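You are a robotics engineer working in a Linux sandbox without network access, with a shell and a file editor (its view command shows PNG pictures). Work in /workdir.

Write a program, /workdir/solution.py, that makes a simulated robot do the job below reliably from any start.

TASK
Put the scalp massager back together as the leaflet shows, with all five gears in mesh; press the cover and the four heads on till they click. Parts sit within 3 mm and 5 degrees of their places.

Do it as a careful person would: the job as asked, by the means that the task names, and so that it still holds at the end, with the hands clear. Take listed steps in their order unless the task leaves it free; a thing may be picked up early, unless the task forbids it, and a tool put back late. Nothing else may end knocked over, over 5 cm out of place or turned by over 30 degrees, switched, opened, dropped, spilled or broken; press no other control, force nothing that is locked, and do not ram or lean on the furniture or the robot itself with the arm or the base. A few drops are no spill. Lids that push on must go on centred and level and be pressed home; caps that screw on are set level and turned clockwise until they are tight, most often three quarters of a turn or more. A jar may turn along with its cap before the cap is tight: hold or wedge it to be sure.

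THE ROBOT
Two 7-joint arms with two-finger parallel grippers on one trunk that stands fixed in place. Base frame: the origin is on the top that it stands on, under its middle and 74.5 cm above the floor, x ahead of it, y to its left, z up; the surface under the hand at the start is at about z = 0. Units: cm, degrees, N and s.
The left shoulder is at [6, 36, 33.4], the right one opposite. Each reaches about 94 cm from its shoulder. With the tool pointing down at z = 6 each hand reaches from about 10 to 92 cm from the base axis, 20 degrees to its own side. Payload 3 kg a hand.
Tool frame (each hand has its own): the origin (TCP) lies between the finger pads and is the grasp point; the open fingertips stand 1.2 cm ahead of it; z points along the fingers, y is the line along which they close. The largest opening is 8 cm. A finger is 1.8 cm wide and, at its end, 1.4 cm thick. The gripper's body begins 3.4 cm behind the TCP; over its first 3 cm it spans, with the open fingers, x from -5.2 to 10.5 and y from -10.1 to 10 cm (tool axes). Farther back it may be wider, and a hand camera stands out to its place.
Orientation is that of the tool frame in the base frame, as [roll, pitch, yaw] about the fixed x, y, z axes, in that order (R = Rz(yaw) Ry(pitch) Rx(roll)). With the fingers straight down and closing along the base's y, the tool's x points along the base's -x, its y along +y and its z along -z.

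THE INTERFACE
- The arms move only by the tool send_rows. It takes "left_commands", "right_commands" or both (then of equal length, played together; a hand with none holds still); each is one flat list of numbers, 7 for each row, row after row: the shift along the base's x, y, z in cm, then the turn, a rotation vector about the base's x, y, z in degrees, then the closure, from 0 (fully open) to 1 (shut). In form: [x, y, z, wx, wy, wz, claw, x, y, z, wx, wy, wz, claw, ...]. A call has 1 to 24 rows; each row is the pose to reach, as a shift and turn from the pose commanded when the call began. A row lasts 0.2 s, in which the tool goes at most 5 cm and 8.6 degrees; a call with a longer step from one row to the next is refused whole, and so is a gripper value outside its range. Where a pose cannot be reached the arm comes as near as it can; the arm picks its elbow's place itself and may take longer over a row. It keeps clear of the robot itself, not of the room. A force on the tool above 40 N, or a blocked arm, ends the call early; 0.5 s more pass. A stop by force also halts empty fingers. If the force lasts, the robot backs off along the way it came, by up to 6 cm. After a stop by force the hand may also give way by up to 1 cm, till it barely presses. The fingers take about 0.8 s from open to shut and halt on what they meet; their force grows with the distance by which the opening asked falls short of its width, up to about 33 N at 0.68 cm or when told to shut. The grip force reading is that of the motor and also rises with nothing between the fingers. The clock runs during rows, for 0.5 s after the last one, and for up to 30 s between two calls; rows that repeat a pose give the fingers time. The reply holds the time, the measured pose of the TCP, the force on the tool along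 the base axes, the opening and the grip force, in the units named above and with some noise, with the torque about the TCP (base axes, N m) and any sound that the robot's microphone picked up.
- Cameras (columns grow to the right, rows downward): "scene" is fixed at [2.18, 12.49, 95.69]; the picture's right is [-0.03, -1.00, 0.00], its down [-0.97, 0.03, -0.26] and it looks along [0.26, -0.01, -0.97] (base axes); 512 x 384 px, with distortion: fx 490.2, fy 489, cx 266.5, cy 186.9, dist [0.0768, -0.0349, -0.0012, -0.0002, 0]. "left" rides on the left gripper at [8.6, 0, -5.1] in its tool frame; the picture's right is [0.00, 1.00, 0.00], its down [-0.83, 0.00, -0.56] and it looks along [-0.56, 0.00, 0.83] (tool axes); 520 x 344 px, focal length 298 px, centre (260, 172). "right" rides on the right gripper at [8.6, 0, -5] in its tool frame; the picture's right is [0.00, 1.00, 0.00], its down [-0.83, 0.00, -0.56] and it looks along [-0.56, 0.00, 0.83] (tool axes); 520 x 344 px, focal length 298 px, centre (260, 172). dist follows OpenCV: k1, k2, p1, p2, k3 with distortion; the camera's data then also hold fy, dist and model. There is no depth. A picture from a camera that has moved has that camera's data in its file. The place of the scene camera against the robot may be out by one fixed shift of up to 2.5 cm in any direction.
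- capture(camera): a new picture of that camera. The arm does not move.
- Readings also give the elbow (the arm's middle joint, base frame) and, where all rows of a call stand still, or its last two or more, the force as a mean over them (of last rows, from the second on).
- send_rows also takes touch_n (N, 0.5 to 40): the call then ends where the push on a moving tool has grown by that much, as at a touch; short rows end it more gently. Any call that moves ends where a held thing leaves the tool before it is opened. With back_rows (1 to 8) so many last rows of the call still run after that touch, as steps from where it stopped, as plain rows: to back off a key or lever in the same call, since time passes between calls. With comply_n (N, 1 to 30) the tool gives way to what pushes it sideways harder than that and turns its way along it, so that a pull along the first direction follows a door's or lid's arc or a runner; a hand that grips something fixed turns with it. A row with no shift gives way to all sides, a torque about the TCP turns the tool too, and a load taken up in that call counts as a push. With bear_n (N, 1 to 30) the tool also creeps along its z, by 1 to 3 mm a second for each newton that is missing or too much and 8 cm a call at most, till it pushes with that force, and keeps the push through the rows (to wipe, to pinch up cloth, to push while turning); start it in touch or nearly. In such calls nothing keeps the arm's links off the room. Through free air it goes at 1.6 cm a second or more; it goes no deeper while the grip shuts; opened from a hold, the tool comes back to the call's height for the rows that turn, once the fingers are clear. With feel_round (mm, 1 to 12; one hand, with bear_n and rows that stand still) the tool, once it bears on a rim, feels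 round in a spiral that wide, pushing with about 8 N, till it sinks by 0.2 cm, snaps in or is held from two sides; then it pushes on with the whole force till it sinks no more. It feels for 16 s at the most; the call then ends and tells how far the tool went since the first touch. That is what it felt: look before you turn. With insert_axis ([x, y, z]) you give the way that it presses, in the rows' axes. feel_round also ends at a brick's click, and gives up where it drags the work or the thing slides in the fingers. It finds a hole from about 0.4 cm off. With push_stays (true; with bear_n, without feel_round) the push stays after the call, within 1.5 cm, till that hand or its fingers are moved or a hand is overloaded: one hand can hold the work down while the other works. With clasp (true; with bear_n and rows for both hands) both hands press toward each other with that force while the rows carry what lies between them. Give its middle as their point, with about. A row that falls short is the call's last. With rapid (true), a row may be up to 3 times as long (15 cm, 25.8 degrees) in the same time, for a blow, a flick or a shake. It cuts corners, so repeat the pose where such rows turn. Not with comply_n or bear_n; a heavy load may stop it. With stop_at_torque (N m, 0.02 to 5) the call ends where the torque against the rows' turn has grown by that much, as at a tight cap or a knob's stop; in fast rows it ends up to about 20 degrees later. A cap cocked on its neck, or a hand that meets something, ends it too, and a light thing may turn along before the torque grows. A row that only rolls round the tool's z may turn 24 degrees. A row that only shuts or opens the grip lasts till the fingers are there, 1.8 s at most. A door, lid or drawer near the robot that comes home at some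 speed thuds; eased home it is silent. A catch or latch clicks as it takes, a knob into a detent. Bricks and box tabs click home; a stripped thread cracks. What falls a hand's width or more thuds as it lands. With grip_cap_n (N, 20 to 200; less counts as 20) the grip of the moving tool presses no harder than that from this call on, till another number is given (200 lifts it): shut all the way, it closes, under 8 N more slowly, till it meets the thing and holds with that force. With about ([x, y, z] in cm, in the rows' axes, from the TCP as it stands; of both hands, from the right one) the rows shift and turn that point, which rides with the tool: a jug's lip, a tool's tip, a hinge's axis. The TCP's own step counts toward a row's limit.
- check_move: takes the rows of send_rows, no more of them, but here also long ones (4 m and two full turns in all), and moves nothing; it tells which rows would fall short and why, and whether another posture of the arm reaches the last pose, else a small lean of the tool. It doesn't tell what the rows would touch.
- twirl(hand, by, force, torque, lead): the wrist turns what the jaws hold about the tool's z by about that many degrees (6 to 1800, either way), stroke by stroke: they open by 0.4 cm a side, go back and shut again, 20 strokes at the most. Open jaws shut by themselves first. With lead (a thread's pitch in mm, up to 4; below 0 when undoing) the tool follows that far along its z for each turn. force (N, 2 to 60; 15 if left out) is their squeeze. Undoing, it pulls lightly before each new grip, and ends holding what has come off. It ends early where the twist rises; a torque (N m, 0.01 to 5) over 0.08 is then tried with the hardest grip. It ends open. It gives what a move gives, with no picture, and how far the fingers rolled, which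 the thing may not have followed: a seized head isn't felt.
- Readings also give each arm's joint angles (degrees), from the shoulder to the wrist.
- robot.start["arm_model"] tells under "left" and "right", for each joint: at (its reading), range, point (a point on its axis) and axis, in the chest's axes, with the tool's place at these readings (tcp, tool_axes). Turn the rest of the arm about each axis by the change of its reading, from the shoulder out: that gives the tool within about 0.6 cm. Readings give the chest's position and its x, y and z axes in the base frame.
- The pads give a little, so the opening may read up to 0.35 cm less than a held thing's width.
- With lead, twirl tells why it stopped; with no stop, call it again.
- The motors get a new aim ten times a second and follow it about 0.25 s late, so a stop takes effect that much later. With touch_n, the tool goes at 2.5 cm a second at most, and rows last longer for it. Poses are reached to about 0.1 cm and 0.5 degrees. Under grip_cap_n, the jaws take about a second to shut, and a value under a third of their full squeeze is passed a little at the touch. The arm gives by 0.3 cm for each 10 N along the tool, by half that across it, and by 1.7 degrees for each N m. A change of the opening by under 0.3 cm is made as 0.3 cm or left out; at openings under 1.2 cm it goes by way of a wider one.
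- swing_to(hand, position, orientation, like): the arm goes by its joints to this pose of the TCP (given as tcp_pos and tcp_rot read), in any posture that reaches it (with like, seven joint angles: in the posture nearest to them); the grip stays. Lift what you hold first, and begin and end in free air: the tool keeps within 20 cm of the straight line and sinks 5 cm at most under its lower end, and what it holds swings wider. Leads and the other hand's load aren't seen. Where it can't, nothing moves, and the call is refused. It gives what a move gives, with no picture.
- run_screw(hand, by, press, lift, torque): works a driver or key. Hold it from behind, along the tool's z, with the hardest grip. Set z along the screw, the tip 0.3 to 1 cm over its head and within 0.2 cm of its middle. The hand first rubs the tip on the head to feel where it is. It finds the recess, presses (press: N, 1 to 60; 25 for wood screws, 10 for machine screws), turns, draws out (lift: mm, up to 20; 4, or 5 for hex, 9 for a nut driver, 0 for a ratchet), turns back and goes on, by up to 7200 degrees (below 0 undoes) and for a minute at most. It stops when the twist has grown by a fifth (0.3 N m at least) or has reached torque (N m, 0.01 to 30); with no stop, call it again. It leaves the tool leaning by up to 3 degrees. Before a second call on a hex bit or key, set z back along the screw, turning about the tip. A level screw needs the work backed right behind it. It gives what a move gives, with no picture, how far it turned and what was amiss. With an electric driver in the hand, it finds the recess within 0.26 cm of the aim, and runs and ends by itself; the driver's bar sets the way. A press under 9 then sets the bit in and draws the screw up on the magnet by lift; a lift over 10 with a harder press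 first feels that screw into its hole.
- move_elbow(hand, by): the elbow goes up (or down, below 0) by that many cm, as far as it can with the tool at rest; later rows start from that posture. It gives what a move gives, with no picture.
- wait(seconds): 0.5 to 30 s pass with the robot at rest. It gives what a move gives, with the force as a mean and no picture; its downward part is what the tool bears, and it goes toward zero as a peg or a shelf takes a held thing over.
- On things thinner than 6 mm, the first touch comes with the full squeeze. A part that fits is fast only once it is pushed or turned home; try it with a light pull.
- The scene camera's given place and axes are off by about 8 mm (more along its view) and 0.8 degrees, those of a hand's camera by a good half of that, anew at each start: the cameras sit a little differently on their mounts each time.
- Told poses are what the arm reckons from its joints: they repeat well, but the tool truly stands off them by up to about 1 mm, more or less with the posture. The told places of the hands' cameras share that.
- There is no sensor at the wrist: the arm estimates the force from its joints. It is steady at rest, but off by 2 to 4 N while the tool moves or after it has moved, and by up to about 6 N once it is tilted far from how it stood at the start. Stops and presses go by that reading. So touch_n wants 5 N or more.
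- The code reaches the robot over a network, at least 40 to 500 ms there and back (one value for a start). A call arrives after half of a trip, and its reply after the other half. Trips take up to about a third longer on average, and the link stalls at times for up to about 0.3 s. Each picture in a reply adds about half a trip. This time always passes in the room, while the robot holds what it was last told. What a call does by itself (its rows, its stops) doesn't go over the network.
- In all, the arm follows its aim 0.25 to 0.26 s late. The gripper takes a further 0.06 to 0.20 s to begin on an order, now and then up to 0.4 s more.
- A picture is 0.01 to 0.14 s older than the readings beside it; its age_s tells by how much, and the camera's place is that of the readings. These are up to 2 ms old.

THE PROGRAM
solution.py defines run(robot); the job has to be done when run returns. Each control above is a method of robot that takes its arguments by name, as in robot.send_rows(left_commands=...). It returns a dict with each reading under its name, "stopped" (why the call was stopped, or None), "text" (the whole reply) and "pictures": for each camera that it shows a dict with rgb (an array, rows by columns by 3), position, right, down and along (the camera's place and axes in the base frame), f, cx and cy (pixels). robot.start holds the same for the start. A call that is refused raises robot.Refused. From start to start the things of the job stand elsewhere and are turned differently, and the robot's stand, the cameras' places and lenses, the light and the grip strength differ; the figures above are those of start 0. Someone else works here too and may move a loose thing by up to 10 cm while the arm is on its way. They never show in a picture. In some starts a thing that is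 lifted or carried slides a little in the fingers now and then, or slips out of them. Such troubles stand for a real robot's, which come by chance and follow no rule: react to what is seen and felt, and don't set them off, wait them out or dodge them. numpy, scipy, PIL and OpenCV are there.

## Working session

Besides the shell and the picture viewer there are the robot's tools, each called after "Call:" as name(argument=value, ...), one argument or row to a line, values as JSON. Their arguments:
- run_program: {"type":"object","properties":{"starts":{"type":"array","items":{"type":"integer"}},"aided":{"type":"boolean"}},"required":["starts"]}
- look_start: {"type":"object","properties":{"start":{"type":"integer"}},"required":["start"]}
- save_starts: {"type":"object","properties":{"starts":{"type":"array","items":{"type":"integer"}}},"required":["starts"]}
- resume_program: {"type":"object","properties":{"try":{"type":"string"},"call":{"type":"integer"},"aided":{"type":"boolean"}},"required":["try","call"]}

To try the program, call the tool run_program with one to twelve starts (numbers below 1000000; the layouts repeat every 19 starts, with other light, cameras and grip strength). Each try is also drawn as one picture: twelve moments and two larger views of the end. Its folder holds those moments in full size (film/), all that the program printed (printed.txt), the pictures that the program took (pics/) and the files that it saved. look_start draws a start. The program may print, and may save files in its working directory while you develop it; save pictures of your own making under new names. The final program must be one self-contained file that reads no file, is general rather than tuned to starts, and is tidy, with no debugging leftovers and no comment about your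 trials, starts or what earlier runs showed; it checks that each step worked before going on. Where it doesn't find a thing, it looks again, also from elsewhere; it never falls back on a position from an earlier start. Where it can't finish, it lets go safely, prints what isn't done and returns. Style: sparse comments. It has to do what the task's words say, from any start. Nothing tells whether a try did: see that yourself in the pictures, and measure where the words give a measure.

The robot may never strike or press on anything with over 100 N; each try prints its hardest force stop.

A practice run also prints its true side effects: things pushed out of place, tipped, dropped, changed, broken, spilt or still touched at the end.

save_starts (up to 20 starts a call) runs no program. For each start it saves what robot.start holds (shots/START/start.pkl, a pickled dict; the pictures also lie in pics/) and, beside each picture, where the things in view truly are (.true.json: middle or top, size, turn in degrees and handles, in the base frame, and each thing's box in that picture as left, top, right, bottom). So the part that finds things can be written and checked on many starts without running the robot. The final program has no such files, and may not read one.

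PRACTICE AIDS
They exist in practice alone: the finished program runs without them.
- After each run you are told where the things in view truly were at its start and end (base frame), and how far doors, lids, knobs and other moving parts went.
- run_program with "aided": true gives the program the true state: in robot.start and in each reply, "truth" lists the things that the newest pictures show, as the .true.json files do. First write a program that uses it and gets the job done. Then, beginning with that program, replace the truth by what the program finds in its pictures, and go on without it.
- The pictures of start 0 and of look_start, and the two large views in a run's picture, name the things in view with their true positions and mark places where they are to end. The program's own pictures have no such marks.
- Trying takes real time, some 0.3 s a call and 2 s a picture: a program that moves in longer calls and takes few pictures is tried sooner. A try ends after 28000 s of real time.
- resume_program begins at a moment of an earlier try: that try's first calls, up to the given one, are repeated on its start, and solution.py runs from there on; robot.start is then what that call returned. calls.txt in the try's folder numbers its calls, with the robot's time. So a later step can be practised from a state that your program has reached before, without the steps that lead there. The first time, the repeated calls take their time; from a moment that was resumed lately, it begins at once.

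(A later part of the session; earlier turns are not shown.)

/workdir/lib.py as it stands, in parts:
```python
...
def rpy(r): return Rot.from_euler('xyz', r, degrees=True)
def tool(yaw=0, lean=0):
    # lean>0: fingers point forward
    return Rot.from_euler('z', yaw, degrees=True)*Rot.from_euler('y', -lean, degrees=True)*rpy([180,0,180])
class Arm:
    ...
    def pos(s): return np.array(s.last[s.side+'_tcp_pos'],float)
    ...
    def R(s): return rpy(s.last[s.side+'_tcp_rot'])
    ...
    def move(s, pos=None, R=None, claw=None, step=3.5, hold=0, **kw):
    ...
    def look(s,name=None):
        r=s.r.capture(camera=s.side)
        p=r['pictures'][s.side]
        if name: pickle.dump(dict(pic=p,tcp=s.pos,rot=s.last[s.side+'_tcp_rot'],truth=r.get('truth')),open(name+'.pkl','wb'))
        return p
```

View /workdir/runs/003_start0/film.png

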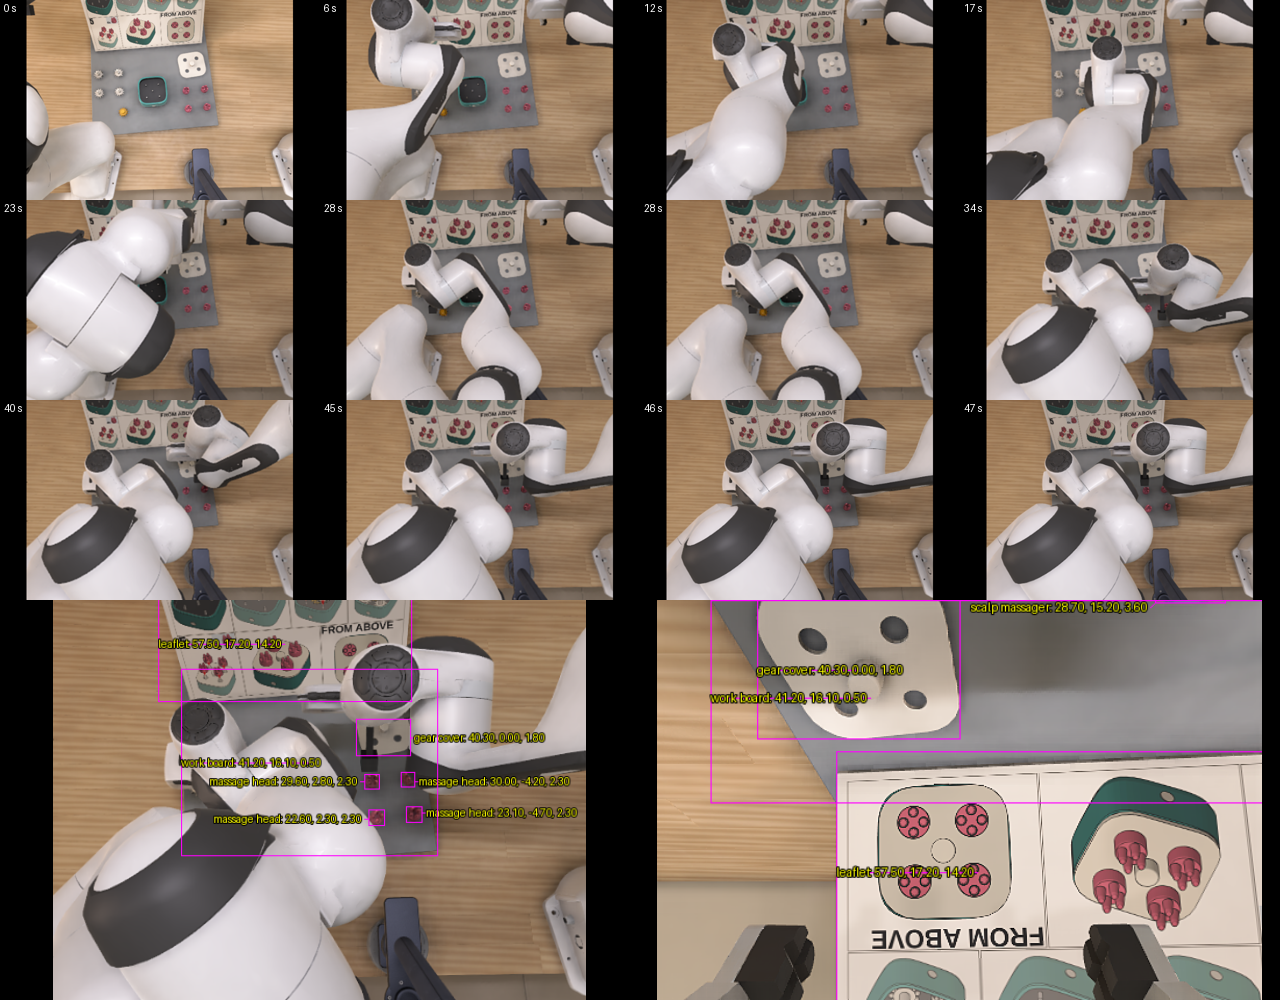

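```bash
cd /workdir; cat > mont.py <<'EOF'
import sys
from PIL import Image, ImageDraw
# mont.py out cols scale rot files...
out,cols,sc,rot=sys.argv[1],int(sys.argv[2]),float(sys.argv[3]),int(sys.argv[4]); fs=sys.argv[5:]
ims=[Image.open(f).convert('RGB') for f in fs]
ims=[(i.rotate(180) if rot else i).resize((int(i.width*sc),int(i.height*sc)),Image.BICUBIC) for i in ims]
w=max(i.width for i in ims);h=max(i.height for i in ims)
W=Image.new('RGB',(w*cols,h*((len(ims)+cols-1)//cols)))
for j,(i,f) in enumerate(zip(ims,fs)):
    ImageDraw.Draw(i).text((3,3),f.split('/')[-1],fill=(255,255,0)); W.paste(i,((j%cols)*w,(j//cols)*h))
W.save(out)
EOF
P=runs/003_start0/pics; python3 mont.py pics/v1.png 2 1.8 1 $P/005_left.png $P/007_left.png $P/010_left.png $P/012_left.png; python3 mont.py pics/v2.png 2 1.8 1 $P/015_left.png $P/017_left.png $P/019_left.png $P/022_left.png;  python3 mont.py pics/v3.png 2 1.8 1 $P/024_left.png $P/027_left.png $P/031_right.png $P/033_right.png
```

```text
(no output)
```

View /workdir/pics/v1.png

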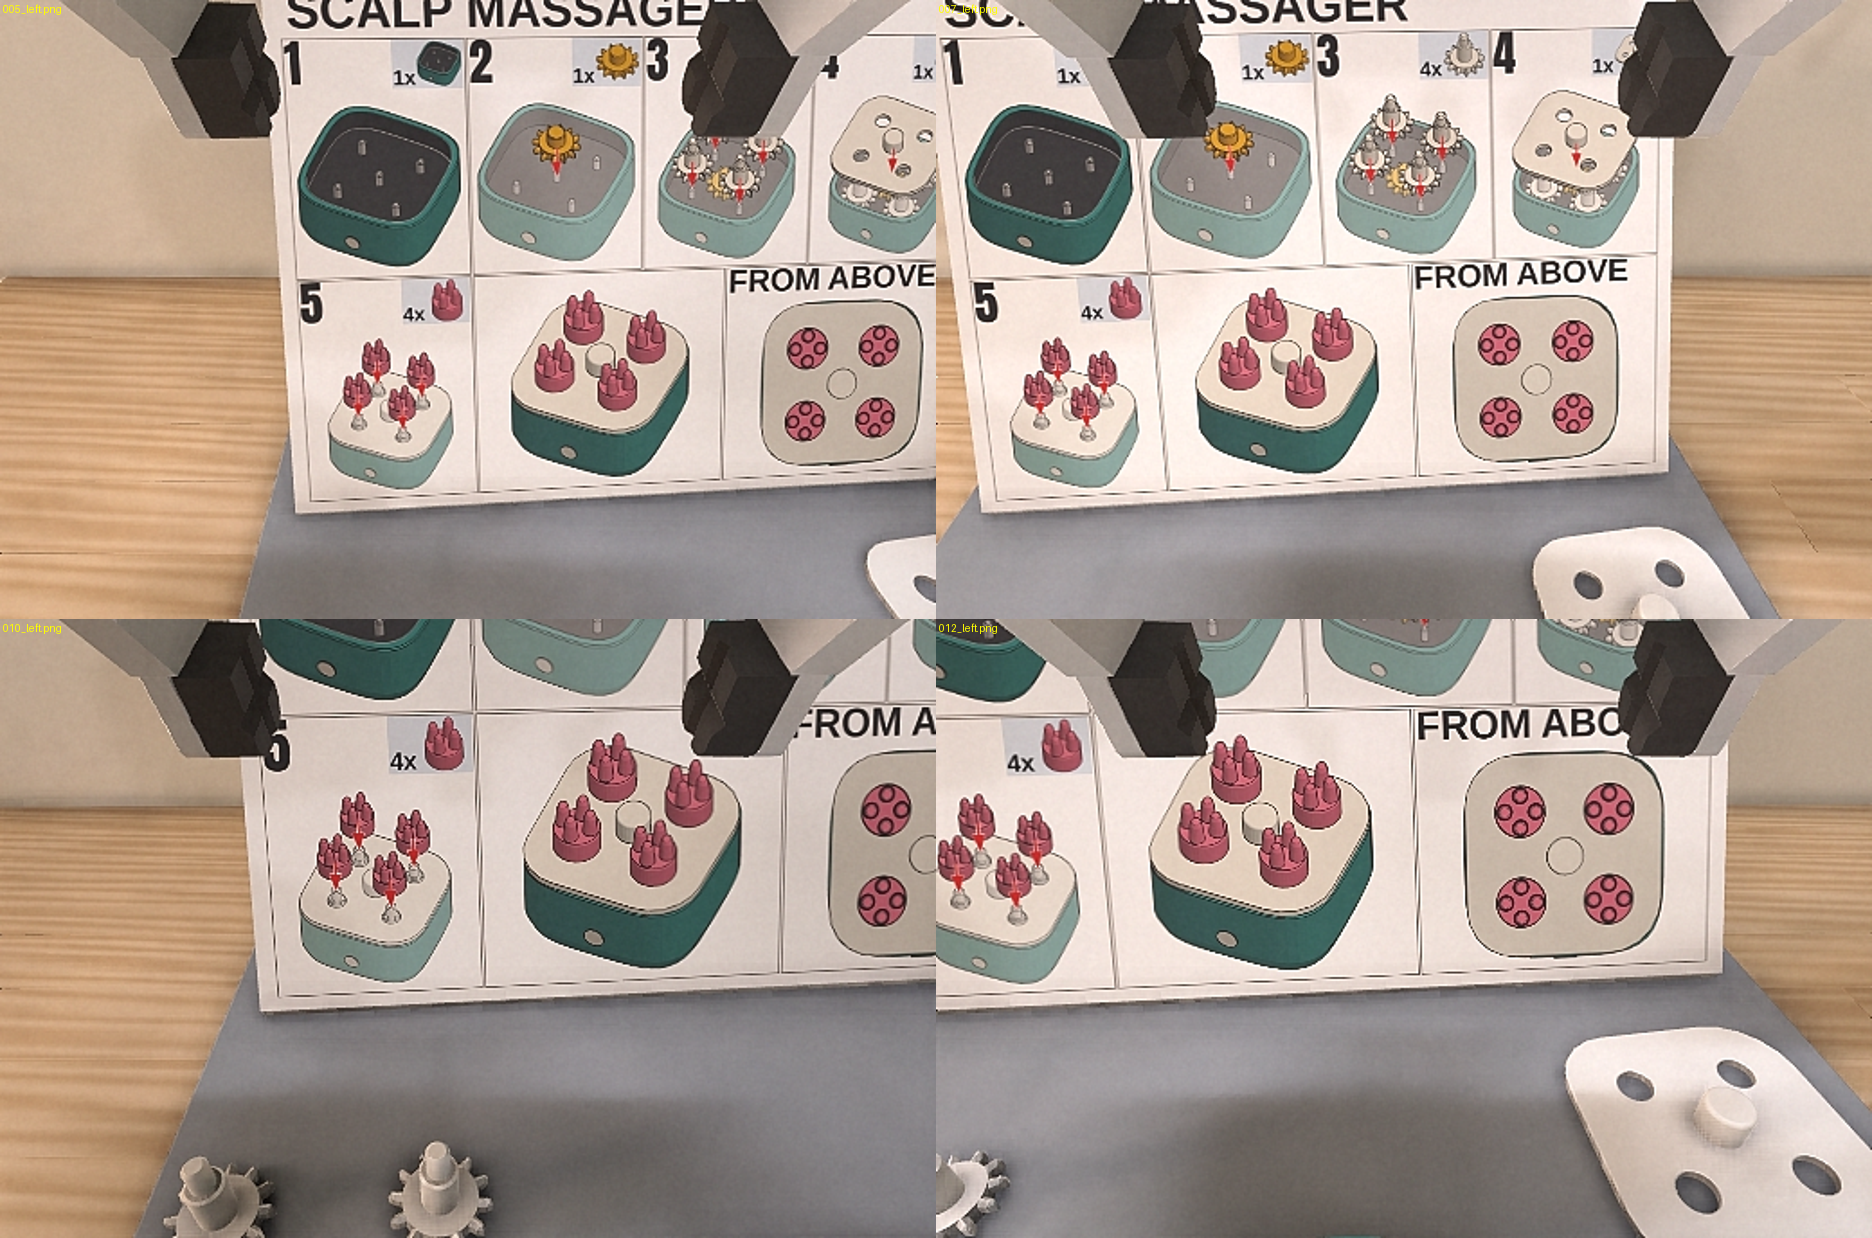

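View /workdir/pics/v2.png

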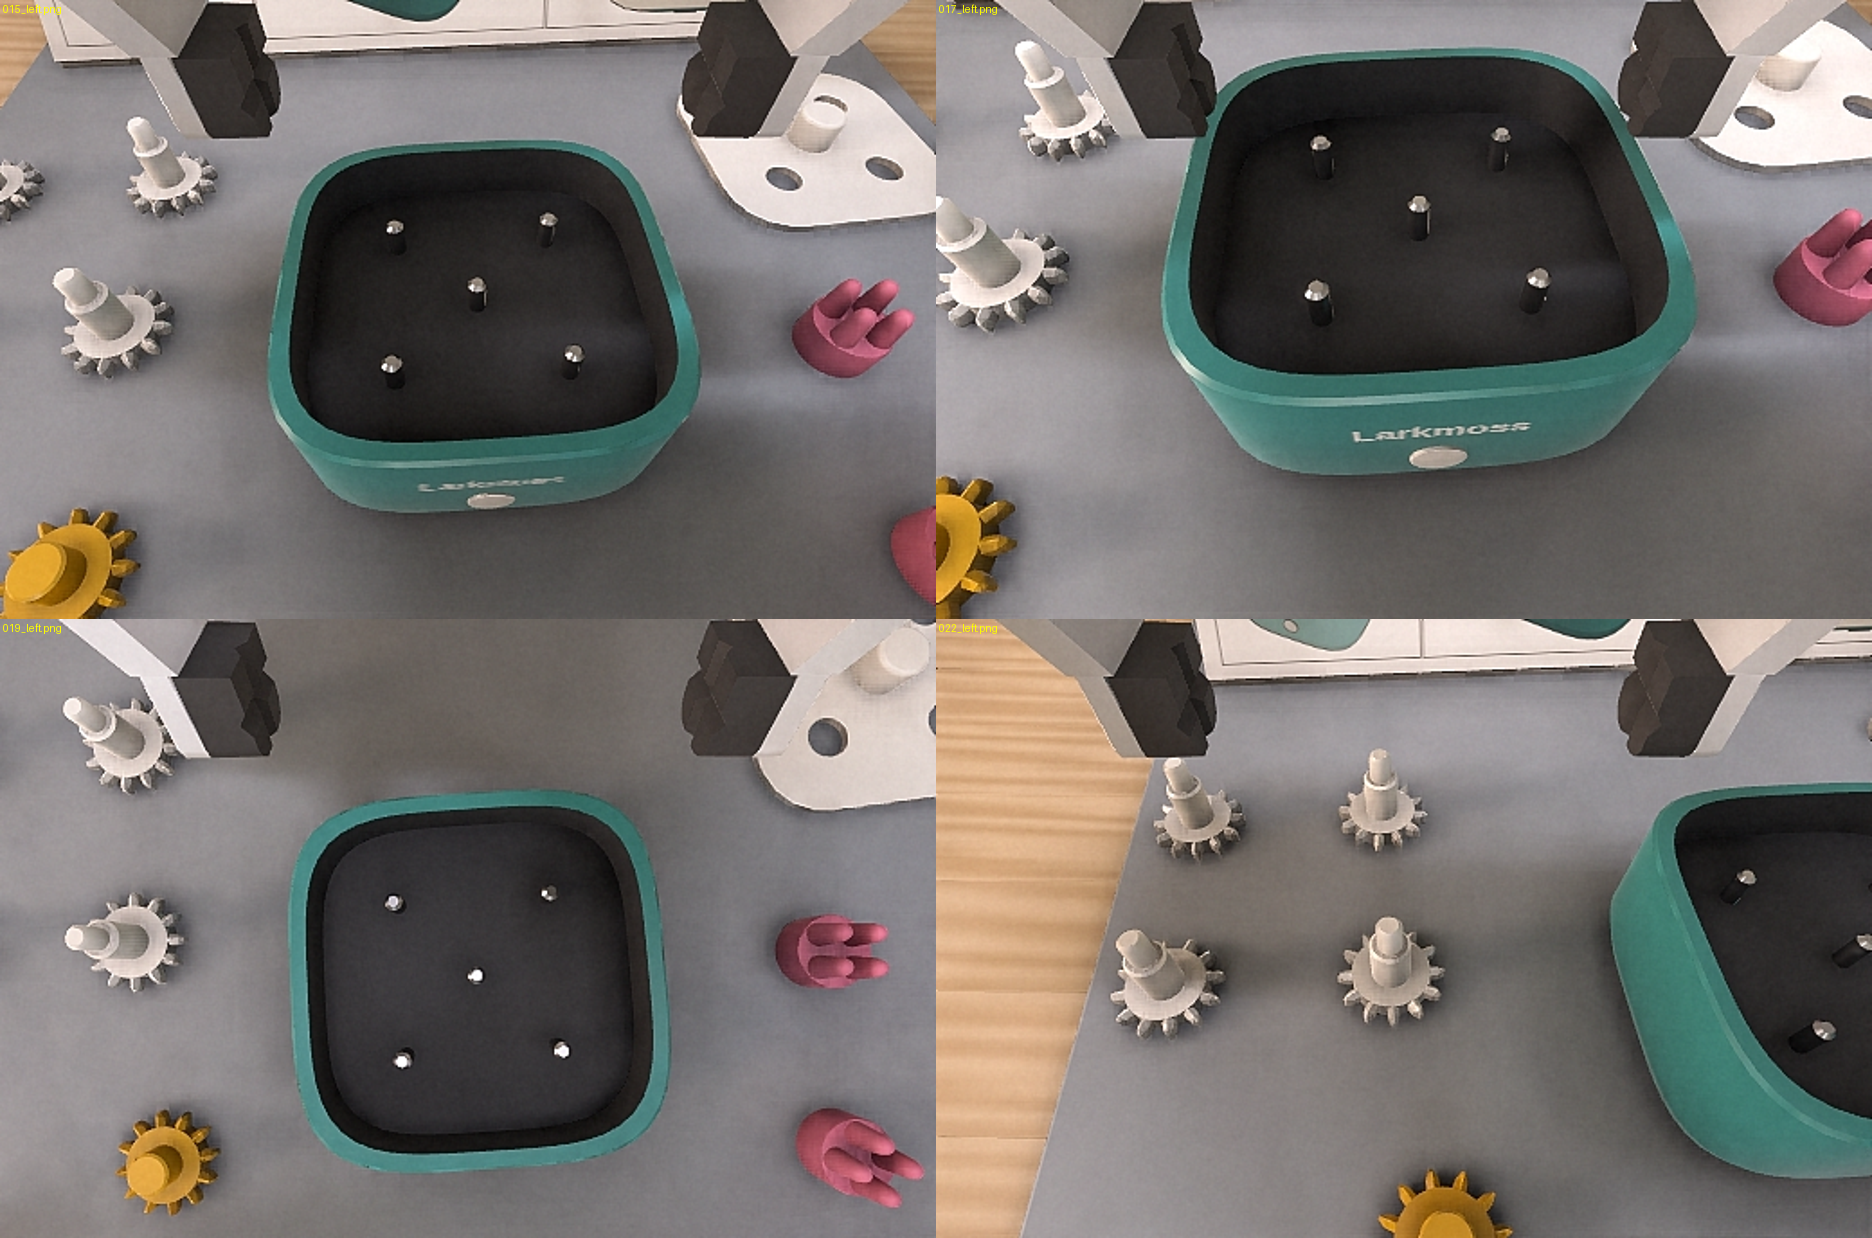

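View /workdir/pics/v3.png

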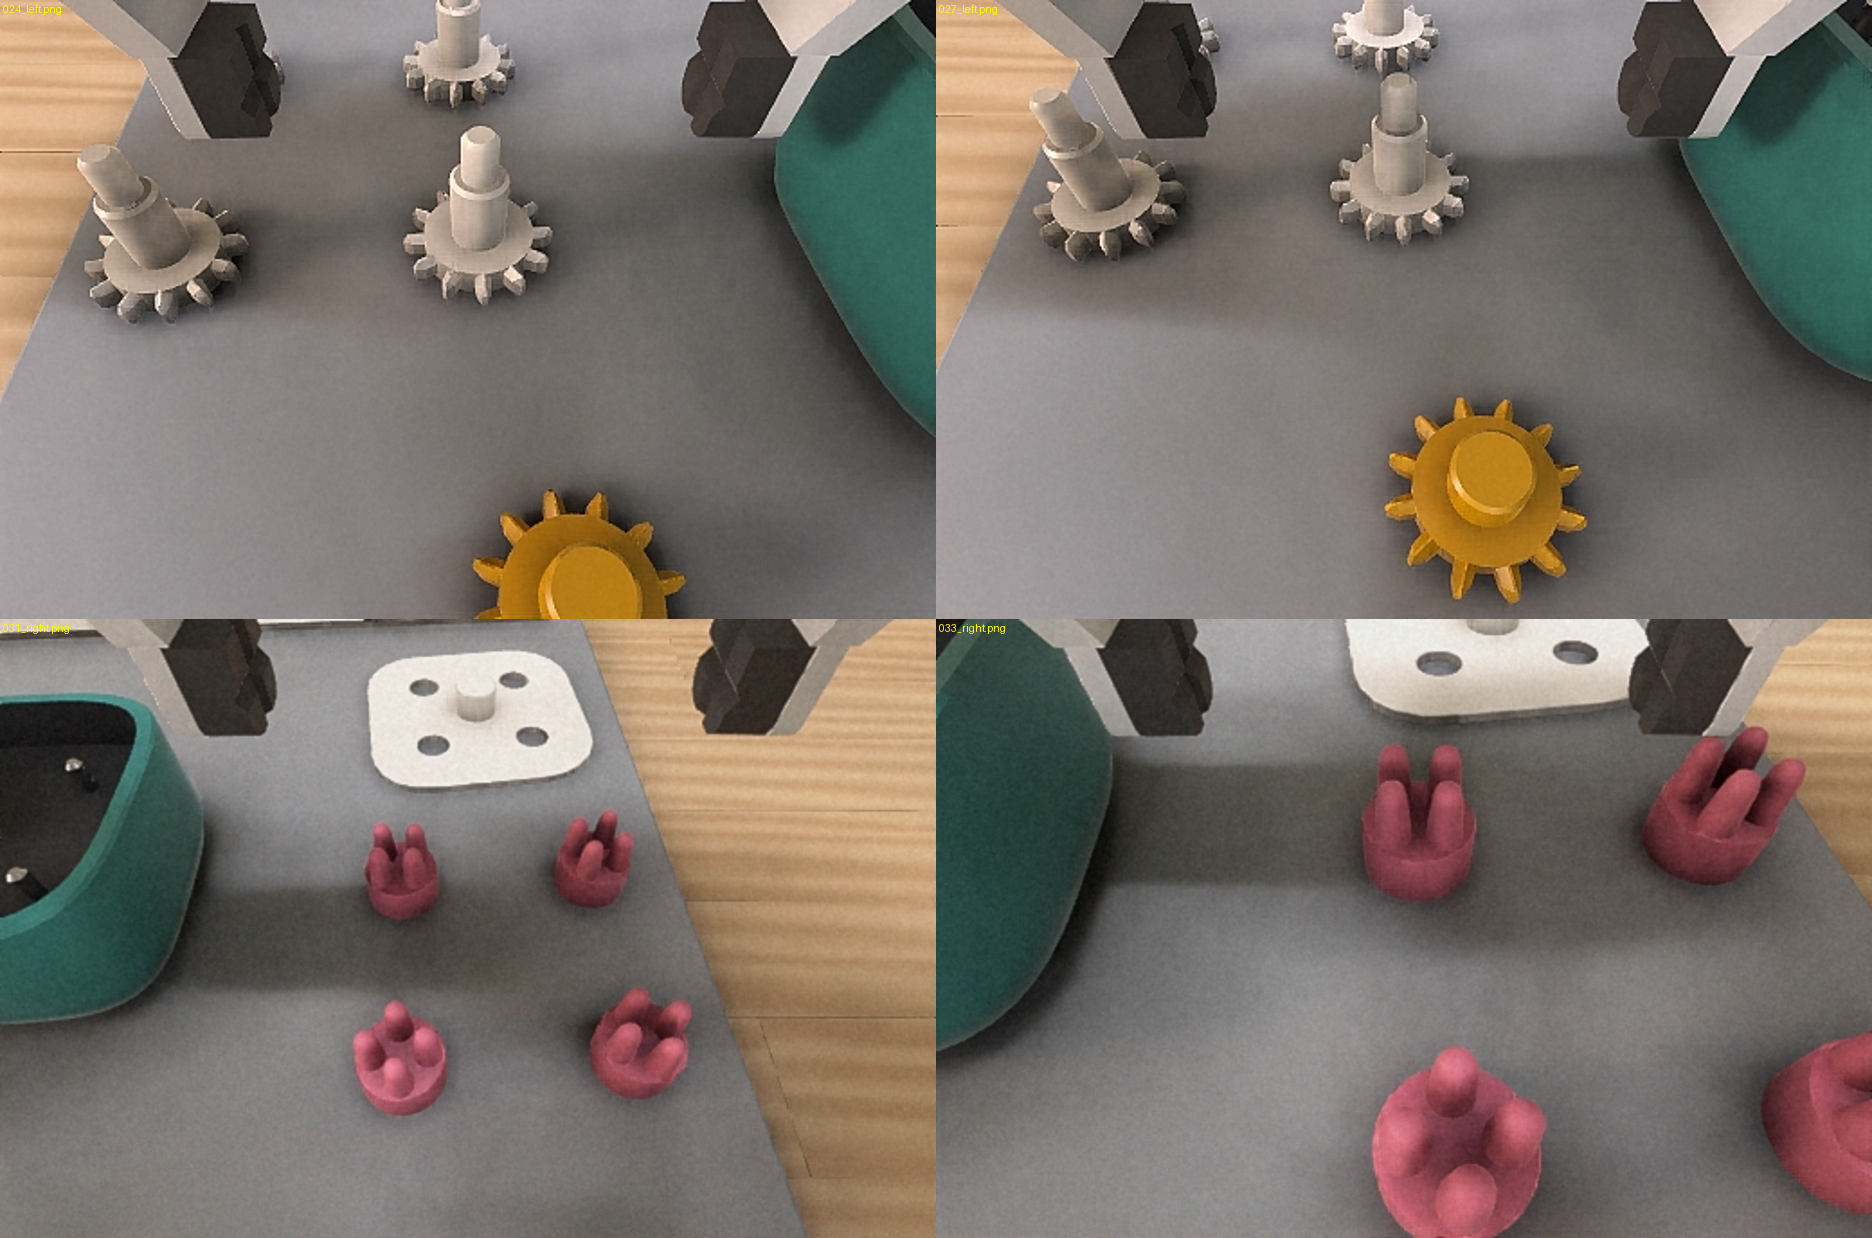

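```bash
cd /workdir; python3 -c "
import json,pickle,numpy as np
from lib import *
S=set()
for i in range(19):
    t=json.load(open(f'shots/{i}/pics/000_scene.true.json'))['things']
    S|={(x['name'],tuple(x['size']),tuple(x['foot_top_z'])) for x in t}
    d=pickle.load(open(f'shots/{i}/start.pkl','rb'))
    o=[]
    for s in ('left','right'):
        p=d['pictures'][s]; R=rpy(d[s+'_tcp_rot']).inv()
        o.append((p['rgb'].shape[:2],p['f'],p['cx'],p['cy'],p.get('dist'),np.round(R.apply(p['position']-d[s+'_tcp_pos']),2),np.round(R.apply(p['along']),3)))
    print(i,*o[0],'|',*o[1], d['pictures']['scene']['f'])
for s in sorted(S): print(s)
from PIL import Image
W=Image.new('RGB',(520*3,110*10))
for k in range(30):
    i=k//2; s=('left','right')[k%2]
    W.paste(Image.open(f'shots/{i}/pics/000_{s}.png').crop((0,234,520,344)),((k%3)*520,(k//3)*110))
W.save('pics/v1.png')
"
```

```text
0 (344, 520) 297.7 260.0 172.0 None [ 8.65  0.03 -5.11] [-0.562  0.001  0.827] | (344, 520) 297.7 260.0 172.0 None [ 8.58  0.   -5.12] [-0.562  0.001  0.827] 490.2
1 (344, 520) 297.7 260.0 172.0 None [ 8.59 -0.07 -5.12] [-0.563  0.001  0.827] | (344, 520) 297.7 260.0 172.0 None [ 8.68  0.06 -5.1 ] [-0.563  0.001  0.827] 480.7
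2 (344, 520) 297.7 260.0 172.0 None [ 8.6   0.05 -5.11] [-0.562  0.002  0.827] | (344, 520) 297.7 260.0 172.0 None [ 8.6  -0.05 -5.1 ] [-0.562  0.001  0.827] 523.4
3 (344, 520) 297.7 260.0 172.0 None [ 8.59 -0.03 -5.1 ] [-0.563  0.     0.826] | (344, 520) 297.7 260.0 172.0 None [ 8.68 -0.01 -5.11] [-0.562  0.001  0.828] 458.0
4 (344, 520) 297.7 260.0 172.0 None [ 8.68  0.02 -5.11] [-0.562  0.001  0.827] | (344, 520) 297.7 260.0 172.0 None [ 8.57  0.07 -5.15] [-0.562  0.002  0.827] 481.9
5 (344, 520) 297.7 260.0 172.0 None [ 8.68 -0.02 -5.07] [-0.563 -0.     0.826] | (344, 520) 297.7 260.0 172.0 None [ 8.59  0.08 -5.11] [-0.563  0.     0.827] 471.6
6 (344, 520) 297.7 260.0 172.0 None [ 8.6   0.07 -5.09] [-0.563 -0.     0.826] | (344, 520) 297.7 260.0 172.0 None [ 8.59 -0.04 -5.1 ] [-0.563  0.001  0.826] 397.1
7 (344, 520) 297.7 260.0 172.0 None [ 8.58  0.02 -5.07] [-0.563 -0.002  0.826] | (344, 520) 297.7 260.0 172.0 None [ 8.65 -0.05 -5.13] [-0.563 -0.001  0.826] 480.3
8 (344, 520) 297.7 260.0 172.0 None [ 8.58 -0.03 -5.11] [-0.562 -0.001  0.827] | (344, 520) 297.7 260.0 172.0 None [ 8.7   0.02 -5.14] [-0.562 -0.001  0.827] 365.3
9 (344, 520) 297.7 260.0 172.0 None [ 8.61  0.01 -5.06] [-0.562  0.001  0.827] | (344, 520) 297.7 260.0 172.0 None [ 8.62 -0.05 -5.09] [-0.562  0.     0.827] 443.6
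10 (344, 520) 297.7 260.0 172.0 None [ 8.57 -0.04 -5.08] [-0.562 -0.001  0.827] | (344, 520) 297.7 260.0 172.0 None [ 8.67  0.01 -5.11] [-0.562 -0.     0.827] 453.7
11 (344, 520) 297.7 260.0 172.0 None [ 8.66 -0.01 -5.08] [-0.563 -0.001  0.826] | (344, 520) 297.7 260.0 172.0 None [ 8.58  0.06 -5.11] [-0.562 -0.     0.827] 383.3
12 (344, 520) 297.7 260.0 172.0 None [ 8.61 -0.02 -5.08] [-0.562  0.     0.827] | (344, 520) 297.7 260.0 172.0 None [ 8.69  0.03 -5.11] [-0.562  0.001  0.827] 400.3
13 (344, 520) 297.7 260.0 172.0 None [ 8.55  0.03 -5.12] [-0.561  0.     0.828] | (344, 520) 297.7 260.0 172.0 None [ 8.66 -0.06 -5.12] [-0.561 -0.001  0.828] 523.4
14 (344, 520) 297.7 260.0 172.0 None [ 8.7 -0.  -5.1] [-0.562  0.002  0.827] | (344, 520) 297.7 260.0 172.0 None [ 8.69  0.04 -5.04] [-0.562  0.001  0.827] 462.2
15 (344, 520) 297.7 260.0 172.0 None [ 8.6  -0.05 -5.11] [-0.565 -0.001  0.825] | (344, 520) 297.7 260.0 172.0 None [ 8.68  0.03 -5.12] [-0.564 -0.001  0.826] 409.0
16 (344, 520) 297.7 260.0 172.0 None [ 8.56  0.04 -5.08] [-0.563 -0.002  0.826] | (344, 520) 297.7 260.0 172.0 None [ 8.61 -0.06 -5.12] [-0.562 -0.002  0.827] 523.4
17 (344, 520) 297.7 260.0 172.0 None [ 8.57 -0.07 -5.07] [-0.562 -0.001  0.827] | (344, 520) 297.7 260.0 172.0 None [ 8.68  0.03 -5.09] [-0.562  0.001  0.827] 460.7
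18 (344, 520) 297.7 260.0 172.0 None [ 8.58 -0.05 -5.1 ] [-0.563 -0.001  0.827] | (344, 520) 297.7 260.0 172.0 None [ 8.68  0.03 -5.1 ] [-0.563 -0.001  0.827] 319.5
('gear cover', (10.2, 10.2, 1.8), (0.9, 2.7))
('leaflet', (42.0, 19.3, 26.5), (0.9, 27.4))
('massage head', (2.6, 2.6, 2.8), (0.9, 3.8))
('motor gear', (3.6, 3.6, 1.7), (0.9, 2.6))
('scalp massager', (10.4, 10.4, 5.4), (0.9, 6.3))
('shaft gear', (3.6, 3.6, 3.5), (0.9, 4.4))
('work board', (46.0, 53.0, 0.9), (0.0, 0.9))
```

View /workdir/pics/v1.png

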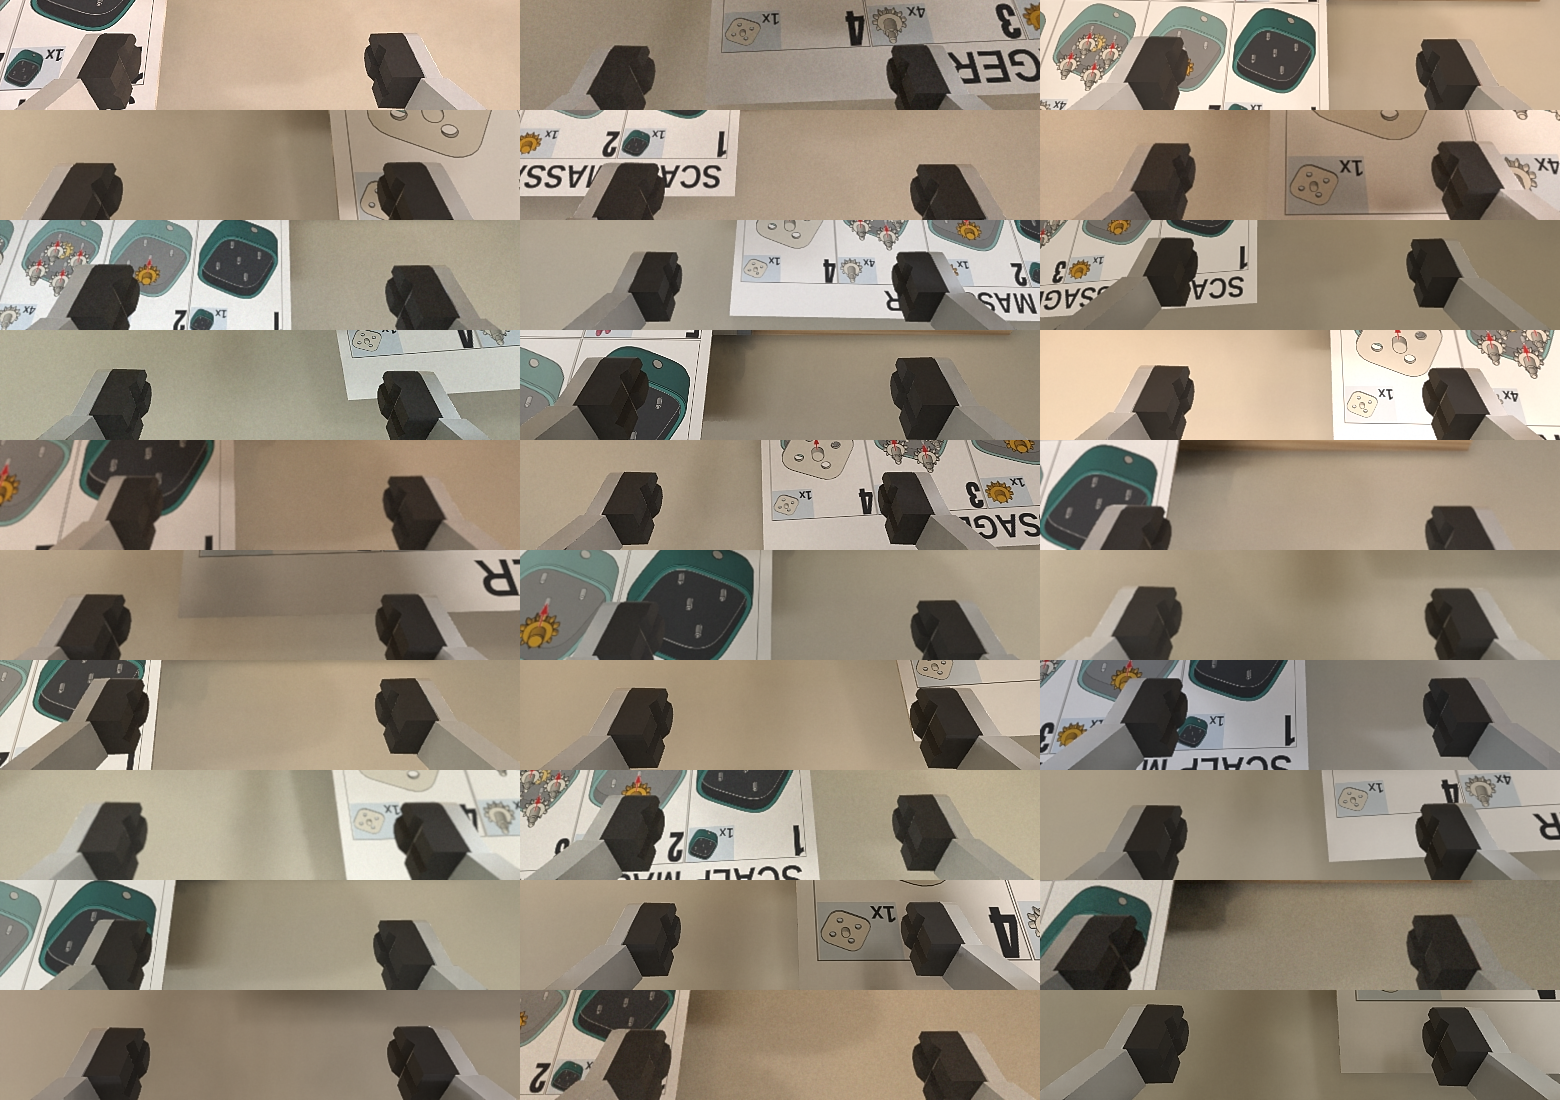

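```bash
cd /workdir; python3 -c "
import pickle,numpy as np
from lib import *
for n in ['a%d'%i for i in range(1,11)]+['b%d'%i for i in range(1,6)]:
    d=pickle.load(open(f'runs/003_start0/{n}.pkl','rb')); p=d['pic']; R=rpy(d['rot']).inv()
    print(n,d['tcp'],d['rot'],np.round(R.apply(p['position']-d['tcp']),2),np.round(R.apply(p['along']),4),np.round(R.apply(p['right']),4),p['age_s'])
"
```

```text
a1 [38.05 27.08 28.12] [-179.8, 19.8, -179.9] [ 8.66  0.02 -5.07] [-0.5631 -0.0034  0.8264] [-0.0013  1.      0.0033] 0.039
a2 [38.   11.9  27.94] [179.8, 19.9, 179.9] [ 8.69  0.1  -5.11] [-0.5613 -0.0027  0.8276] [-0.0015  1.      0.0023] 0.022
a3 [38.01 27.06 17.99] [-179.9, 19.9, 179.8] [ 8.65 -0.02 -5.14] [-0.5613  0.0043  0.8276] [ 9.0e-04  1.0e+00 -4.6e-03] 0.036
a4 [37.95 12.01 18.04] [179.8, 19.8, 179.9] [ 8.63  0.02 -5.13] [-0.5627 -0.0024  0.8267] [-9.0e-04  1.0e+00  2.2e-03] 0.042
a5 [28.74 15.13 11.97] [179.9, 0.3, -179.7] [ 8.63  0.05 -5.12] [-0.5613  0.0012  0.8276] [-1.0e-04  1.0e+00 -1.5e-03] 0.029
a6 [28.7  15.28  9.01] [-179.9, 0.0, 179.7] [ 8.69  0.02 -5.11] [-5.636e-01  7.000e-04  8.261e-01] [ 1.1e-03  1.0e+00 -1.0e-04] 0.026
a7 [34.   15.19 12.03] [179.6, -30.0, -179.7] [ 8.71 -0.02 -5.05] [-0.5649 -0.0012  0.8251] [-2.0e-04  1.0e+00  1.2e-03] 0.046
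a8 [30.12 27.11 11.96] [-179.8, -1.5, -179.8] [ 8.64  0.02 -5.16] [-0.5589  0.0012  0.8293] [-0.      1.     -0.0015] 0.039
a9 [29.91 27.77  6.  ] [-179.8, -0.1, 179.6] [ 8.69  0.04 -5.06] [-0.5631  0.0017  0.8264] [ 6.0e-04  1.0e+00 -1.8e-03] 0.024
a10 [28.13 27.45  5.93] [-179.8, -0.1, 179.6] [ 8.72  0.02 -5.1 ] [-0.5632  0.0017  0.8263] [ 4.0e-04  1.0e+00 -1.7e-03] 0.023
b1 [25.96  0.06 11.99] [-179.9, 0.0, -180.0] [ 8.52 -0.04 -5.15] [-0.5626  0.0025  0.8268] [ 7.0e-04  1.0e+00 -2.6e-03] 0.037
b2 [29.67  2.76  6.07] [-179.9, -0.1, -179.9] [ 8.6   0.03 -5.12] [-0.5639  0.0012  0.8258] [-0.0011  1.     -0.0021] 0.019
b3 [39.02  0.05  7.97] [180.0, -0.1, -179.9] [ 8.54 -0.03 -5.12] [-5.638e-01 -3.000e-04  8.259e-01] [-1.3e-03  1.0e+00 -5.0e-04] 0.045
b4 [37.95  4.94 26.07] [179.9, 19.9, 179.7] [ 8.53  0.02 -5.06] [-0.5619  0.0021  0.8272] [ 2.0e-04  1.0e+00 -2.4e-03] 0.045
b5 [38.    5.06 17.9 ] [-180.0, 20.4, -179.8] [ 8.51  0.01 -5.11] [-5.616e-01  7.000e-04  8.275e-01] [-0.001   1.     -0.0015] 0.037
```

```bash
cd /workdir; python3 - <<'EOF'
s=open('lib.py').read()
s=s.replace("""        p=r['pictures'][s.side]
""","""        p=r['pictures'][s.side]; s.last=r if s.side+'_tcp_pos' in r else s.last
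""").replace("truth=r.get('truth'))","truth=r.get('truth'),side=s.side,keys=list(r),width=s.last[s.side+'_gripper_width'],q=s.last[s.side+'_joint angles'])")
open('lib.py','w').write(s)
EOF
cat > solution.py <<'EOF'
import sys; sys.path.insert(0,'/workdir')
from lib import *
def run(robot):
    L=Arm(robot,'left'); R=Arm(robot,'right')
    T=robot.start['truth']; print(T)
    T=T['things'] if isinstance(T,dict) else T
    get=lambda n:[np.array(t['centre']) for t in T if t['name']==n]
    B=get('scalp massager')[0]
    L.move([L.pos[0],L.pos[1],34]); L.move([38,50,34],tool())
    R.move([R.pos[0],R.pos[1],34]); R.move([36,-5,34],tool())
    n=0
    def view(P,yaw,lean,h,fw=0):
        nonlocal n
        f=np.array([np.cos(np.radians(yaw)),np.sin(np.radians(yaw)),0])
        R.move(np.array([P[0],P[1],h])+fw*f,tool(yaw,lean),hold=2); R.look('r%02d'%n); n+=1
    view(B,0,0,20,-3)
    for yaw in (-30,0,45,90,135,180):
        view(B,yaw,0,12,0)
    view(B,135,0,9,0)
    view(B,90,0,10,3)
    view(B,90,-30,9,5)
    view(B,90,20,9,-3)
    view(B,90,0,16,-2)
    M=get('motor gear')[0]
    view(M,60,0,14,0)
    view(M,0,0,8,3); view(M,0,0,8,0)
    G=get('shaft gear')[0]
    view(G,0,0,8,3); view(G,0,0,8,0); view(G,0,25,8,-3)
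    view(B,45,0,16,0)
    H=get('massage head')[2]
    view(H,90,0,9,3); view(H,90,0,6,0); view(H,90,25,6,-3); view(H,45,0,9,5)
    C=get('gear cover')[0]
    view(C,0,0,9,0); view(C,30,0,8,1); view(C,0,25,6,-5)
    R.move([32,0,22],tool(90))
    for c in (0,.5,.8,1):
        R.move(claw=c,hold=5); R.look('f%02d'%(c*10))
    R.move([36,15,20],tool(0),claw=0.5)
    L.move([36,30,24],tool(-90,45),hold=2); L.look('o1')
    R.move([36,15,20],tool(90)); L.look('o2')
    R.move(claw=1,hold=5); L.look('o3')
EOF
```

```text
(no output)
```

Call:
run_program(
  starts=[0,2],
  aided=true,
)

```text
start 0: the program ran to its end; ended at 124 s after 72 calls; force stops 0; side effects: none; picture: runs/004_start0/film.png
truly, at the start (base frame, cm): scalp massager middle [28.7, 15.2, 3.6], turned -86.0 degrees; motor gear middle [22.0, 26.3, 1.7], turned -79.0 degrees; shaft gear middle [29.9, 27.8, 2.7], turned -86.0 degrees; shaft gear middle [29.4, 35.3, 2.7], turned -75.0 degrees; shaft gear middle [37.4, 28.3, 2.7], turned -64.0 degrees; shaft gear middle [36.8, 35.8, 2.7], turned -53.0 degrees; gear cover middle [40.3, 0.0, 1.8], turned -82.0 degrees; massage head middle [22.6, 2.3, 2.3], turned -86.0 degrees; massage head middle [23.1, -4.7, 2.3], turned -66.0 degrees; massage head middle [29.6, 2.8, 2.3], turned -46.0 degrees; massage head middle [30.0, -4.2, 2.3], turned -26.0 degrees; leaflet middle [57.5, 17.2, 14.2], turned -86.0 degrees; work board middle [41.2, 16.1, 0.5], turned -86.0 degrees
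truly, at the end (base frame, cm): scalp massager middle [28.7, 15.2, 3.6], turned -86.0 degrees; motor gear middle [22.0, 26.3, 1.7], turned -79.0 degrees; shaft gear middle [29.9, 27.8, 2.7], turned -86.0 degrees; shaft gear middle [29.4, 35.3, 2.7], turned -75.0 degrees; shaft gear middle [37.4, 28.3, 2.7], turned -64.0 degrees; shaft gear middle [36.8, 35.8, 2.7], turned -53.0 degrees; gear cover middle [40.3, 0.0, 1.8], turned -82.0 degrees; massage head middle [22.6, 2.3, 2.3], turned -86.0 degrees; massage head middle [23.1, -4.7, 2.3], turned -66.0 degrees; massage head middle [29.6, 2.8, 2.3], turned -46.0 degrees; massage head middle [30.0, -4.2, 2.3], turned -26.0 degrees; work board middle [41.2, 16.1, 0.5], turned -86.0 degrees; leaflet middle [57.5, 17.2, 14.2], turned -86.0 degrees
[{'name': 'scalp massager', 'centre': [28.7, 15.2, 3.6], 'size': [10.4, 10.4, 5.4], 'yaw': -86.0, 'tilt': 0, 'foot_top_z': [0.9, 6.3]}, {'name': 'motor gear', 'centre': [22.0, 26.3, 1.7], 'size': [3.6, 3.6, 1.7], 'yaw': -79.0, 'tilt': 0, 'foot_top_z': [0.9, 2.6]}, {'name': 'shaft gear', 'centre': [29.9, 27.8, 2.7], 'size': [3.6, 3.6, 3.5], 'yaw': -86.0, 'tilt': 0, 'foot_top_z': [0.9, 4.4]}, {'name': 'shaft gear', 'centre': [29.4, 35.3, 2.7], 'size': [3.6, 3.6, 3.5], 'yaw': -75.0, 'tilt': 0, 'foot_top_z': [0.9, 4.4]}, {'name': 'shaft gear', 'centre': [37.4, 28.3, 2.7], 'size': [3.6, 3.6, 3.5], 'yaw': -64.0, 'tilt': 0, 'foot_top_z': [0.9, 4.4]}, {'name': 'shaft gear', 'centre': [36.8, 35.8, 2.7], 'size': [3.6, 3.6, 3.5], 'yaw': -53.0, 'tilt': 0, 'foot_top_z': [0.9, 4.4]}, {'name': 'gear cover', 'centre': [40.3, 0.0, 1.8], 'size': [10.2, 10.2, 1.8], 'yaw': -82.0, 'tilt': 0, 'foot_top_z': [0.9, 2.7]}, {'name': 'massage head', 'centre': [22.6, 2.3, 2.3], 'size': [2.6, 2.6, 2.8], 'yaw':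 -86.0, 'tilt': 0, 'foot_top_z': [0.9, 3.8]}, {'name': 'massage head', 'centre': [23.1, -4.7, 2.3], 'size': [2.6, 2.6, 2.8], 'yaw': -66.0, 'tilt': 0, 'foot_top_z': [0.9, 3.8]}, {'name': 'massage head', 'centre': [29.6, 2.8, 2.3], 'size': [2.6, 2.6, 2.8], 'yaw': -46.0, 'tilt': 0, 'foot_top_z': [0.9, 3.8]}, {'name': 'massage head', 'centre': [30.0, -4.2, 2.3], 'size': [2.6, 2.6, 2.8], 'yaw': -26.0, 'tilt': 0, 'foot_top_z': [0.9, 3.8]}, {'name': 'leaflet', 'centre': [57.5, 17.2, 14.2], 'size': [42.0, 19.3, 26.5], 'yaw': -86.0, 'tilt': 0, 'foot_top_z': [0.9, 27.4]}, {'name': 'work board', 'centre': [41.2, 16.1, 0.5], 'size': [46.0, 53.0, 0.9], 'yaw': -86.0, 'tilt': 0, 'foot_top_z': [0.0, 0.9]}]

start 2: the program ran to its end; ended at 94 s after 72 calls; force stops 0; side effects: none; picture: runs/004_start2/film.png
truly, at the start (base frame, cm): scalp massager middle [34.6, 14.9, 3.6], turned -90.0 degrees; motor gear middle [28.6, 26.4, 1.7], turned -83.0 degrees; shaft gear middle [36.6, 27.4, 2.7], turned -90.0 degrees; shaft gear middle [36.5, 34.9, 2.7], turned -79.0 degrees; shaft gear middle [44.1, 27.5, 2.7], turned -68.0 degrees; shaft gear middle [44.0, 35.0, 2.7], turned -57.0 degrees; gear cover middle [45.2, -1.0, 1.8], turned -86.0 degrees; massage head middle [27.7, 2.4, 2.3], turned -90.0 degrees; massage head middle [27.7, -4.6, 2.3], turned -70.0 degrees; massage head middle [34.7, 2.4, 2.3], turned -50.0 degrees; massage head middle [34.7, -4.6, 2.3], turned -30.0 degrees; leaflet middle [63.5, 15.1, 14.2], turned -90.0 degrees; work board middle [47.1, 15.0, 0.5], turned -90.0 degrees
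truly, at the end (base frame, cm): scalp massager middle [34.6, 14.9, 3.6], turned -90.0 degrees; motor gear middle [28.6, 26.4, 1.7], turned -83.0 degrees; shaft gear middle [36.6, 27.4, 2.7], turned -90.0 degrees; shaft gear middle [36.5, 34.9, 2.7], turned -79.0 degrees; shaft gear middle [44.1, 27.5, 2.7], turned -68.0 degrees; shaft gear middle [44.0, 35.0, 2.7], turned -57.0 degrees; gear cover middle [45.2, -1.0, 1.8], turned -86.0 degrees; massage head middle [27.7, 2.4, 2.3], turned -90.0 degrees; massage head middle [27.7, -4.6, 2.3], turned -70.0 degrees; massage head middle [34.7, 2.4, 2.3], turned -50.0 degrees; massage head middle [34.7, -4.6, 2.3], turned -30.0 degrees; work board middle [47.1, 15.0, 0.5], turned -90.0 degrees; leaflet middle [63.5, 15.1, 14.2], turned -90.0 degrees
[{'name': 'scalp massager', 'centre': [34.6, 14.9, 3.6], 'size': [10.4, 10.4, 5.4], 'yaw': -90.0, 'tilt': 0, 'foot_top_z': [0.9, 6.3]}, {'name': 'motor gear', 'centre': [28.6, 26.4, 1.7], 'size': [3.6, 3.6, 1.7], 'yaw': -83.0, 'tilt': 0, 'foot_top_z': [0.9, 2.6]}, {'name': 'shaft gear', 'centre': [36.6, 27.4, 2.7], 'size': [3.6, 3.6, 3.5], 'yaw': -90.0, 'tilt': 0, 'foot_top_z': [0.9, 4.4]}, {'name': 'shaft gear', 'centre': [36.5, 34.9, 2.7], 'size': [3.6, 3.6, 3.5], 'yaw': -79.0, 'tilt': 0, 'foot_top_z': [0.9, 4.4]}, {'name': 'shaft gear', 'centre': [44.1, 27.5, 2.7], 'size': [3.6, 3.6, 3.5], 'yaw': -68.0, 'tilt': 0, 'foot_top_z': [0.9, 4.4]}, {'name': 'shaft gear', 'centre': [44.0, 35.0, 2.7], 'size': [3.6, 3.6, 3.5], 'yaw': -57.0, 'tilt': 0, 'foot_top_z': [0.9, 4.4]}, {'name': 'gear cover', 'centre': [45.2, -1.0, 1.8], 'size': [10.2, 10.2, 1.8], 'yaw': -86.0, 'tilt': 0, 'foot_top_z': [0.9, 2.7]}, {'name': 'massage head', 'centre': [27.7, 2.4, 2.3], 'size': [2.6, 2.6, 2.8], 'yaw':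 -90.0, 'tilt': 0, 'foot_top_z': [0.9, 3.8]}, {'name': 'massage head', 'centre': [27.7, -4.6, 2.3], 'size': [2.6, 2.6, 2.8], 'yaw': -70.0, 'tilt': 0, 'foot_top_z': [0.9, 3.8]}, {'name': 'massage head', 'centre': [34.7, 2.4, 2.3], 'size': [2.6, 2.6, 2.8], 'yaw': -50.0, 'tilt': 0, 'foot_top_z': [0.9, 3.8]}, {'name': 'massage head', 'centre': [34.7, -4.6, 2.3], 'size': [2.6, 2.6, 2.8], 'yaw': -30.0, 'tilt': 0, 'foot_top_z': [0.9, 3.8]}, {'name': 'leaflet', 'centre': [63.5, 15.1, 14.2], 'size': [42.0, 19.3, 26.5], 'yaw': -90.0, 'tilt': 0, 'foot_top_z': [0.9, 27.4]}, {'name': 'work board', 'centre': [47.1, 15.0, 0.5], 'size': [46.0, 53.0, 0.9], 'yaw': -90.0, 'tilt': 0, 'foot_top_z': [0.0, 0.9]}]
```

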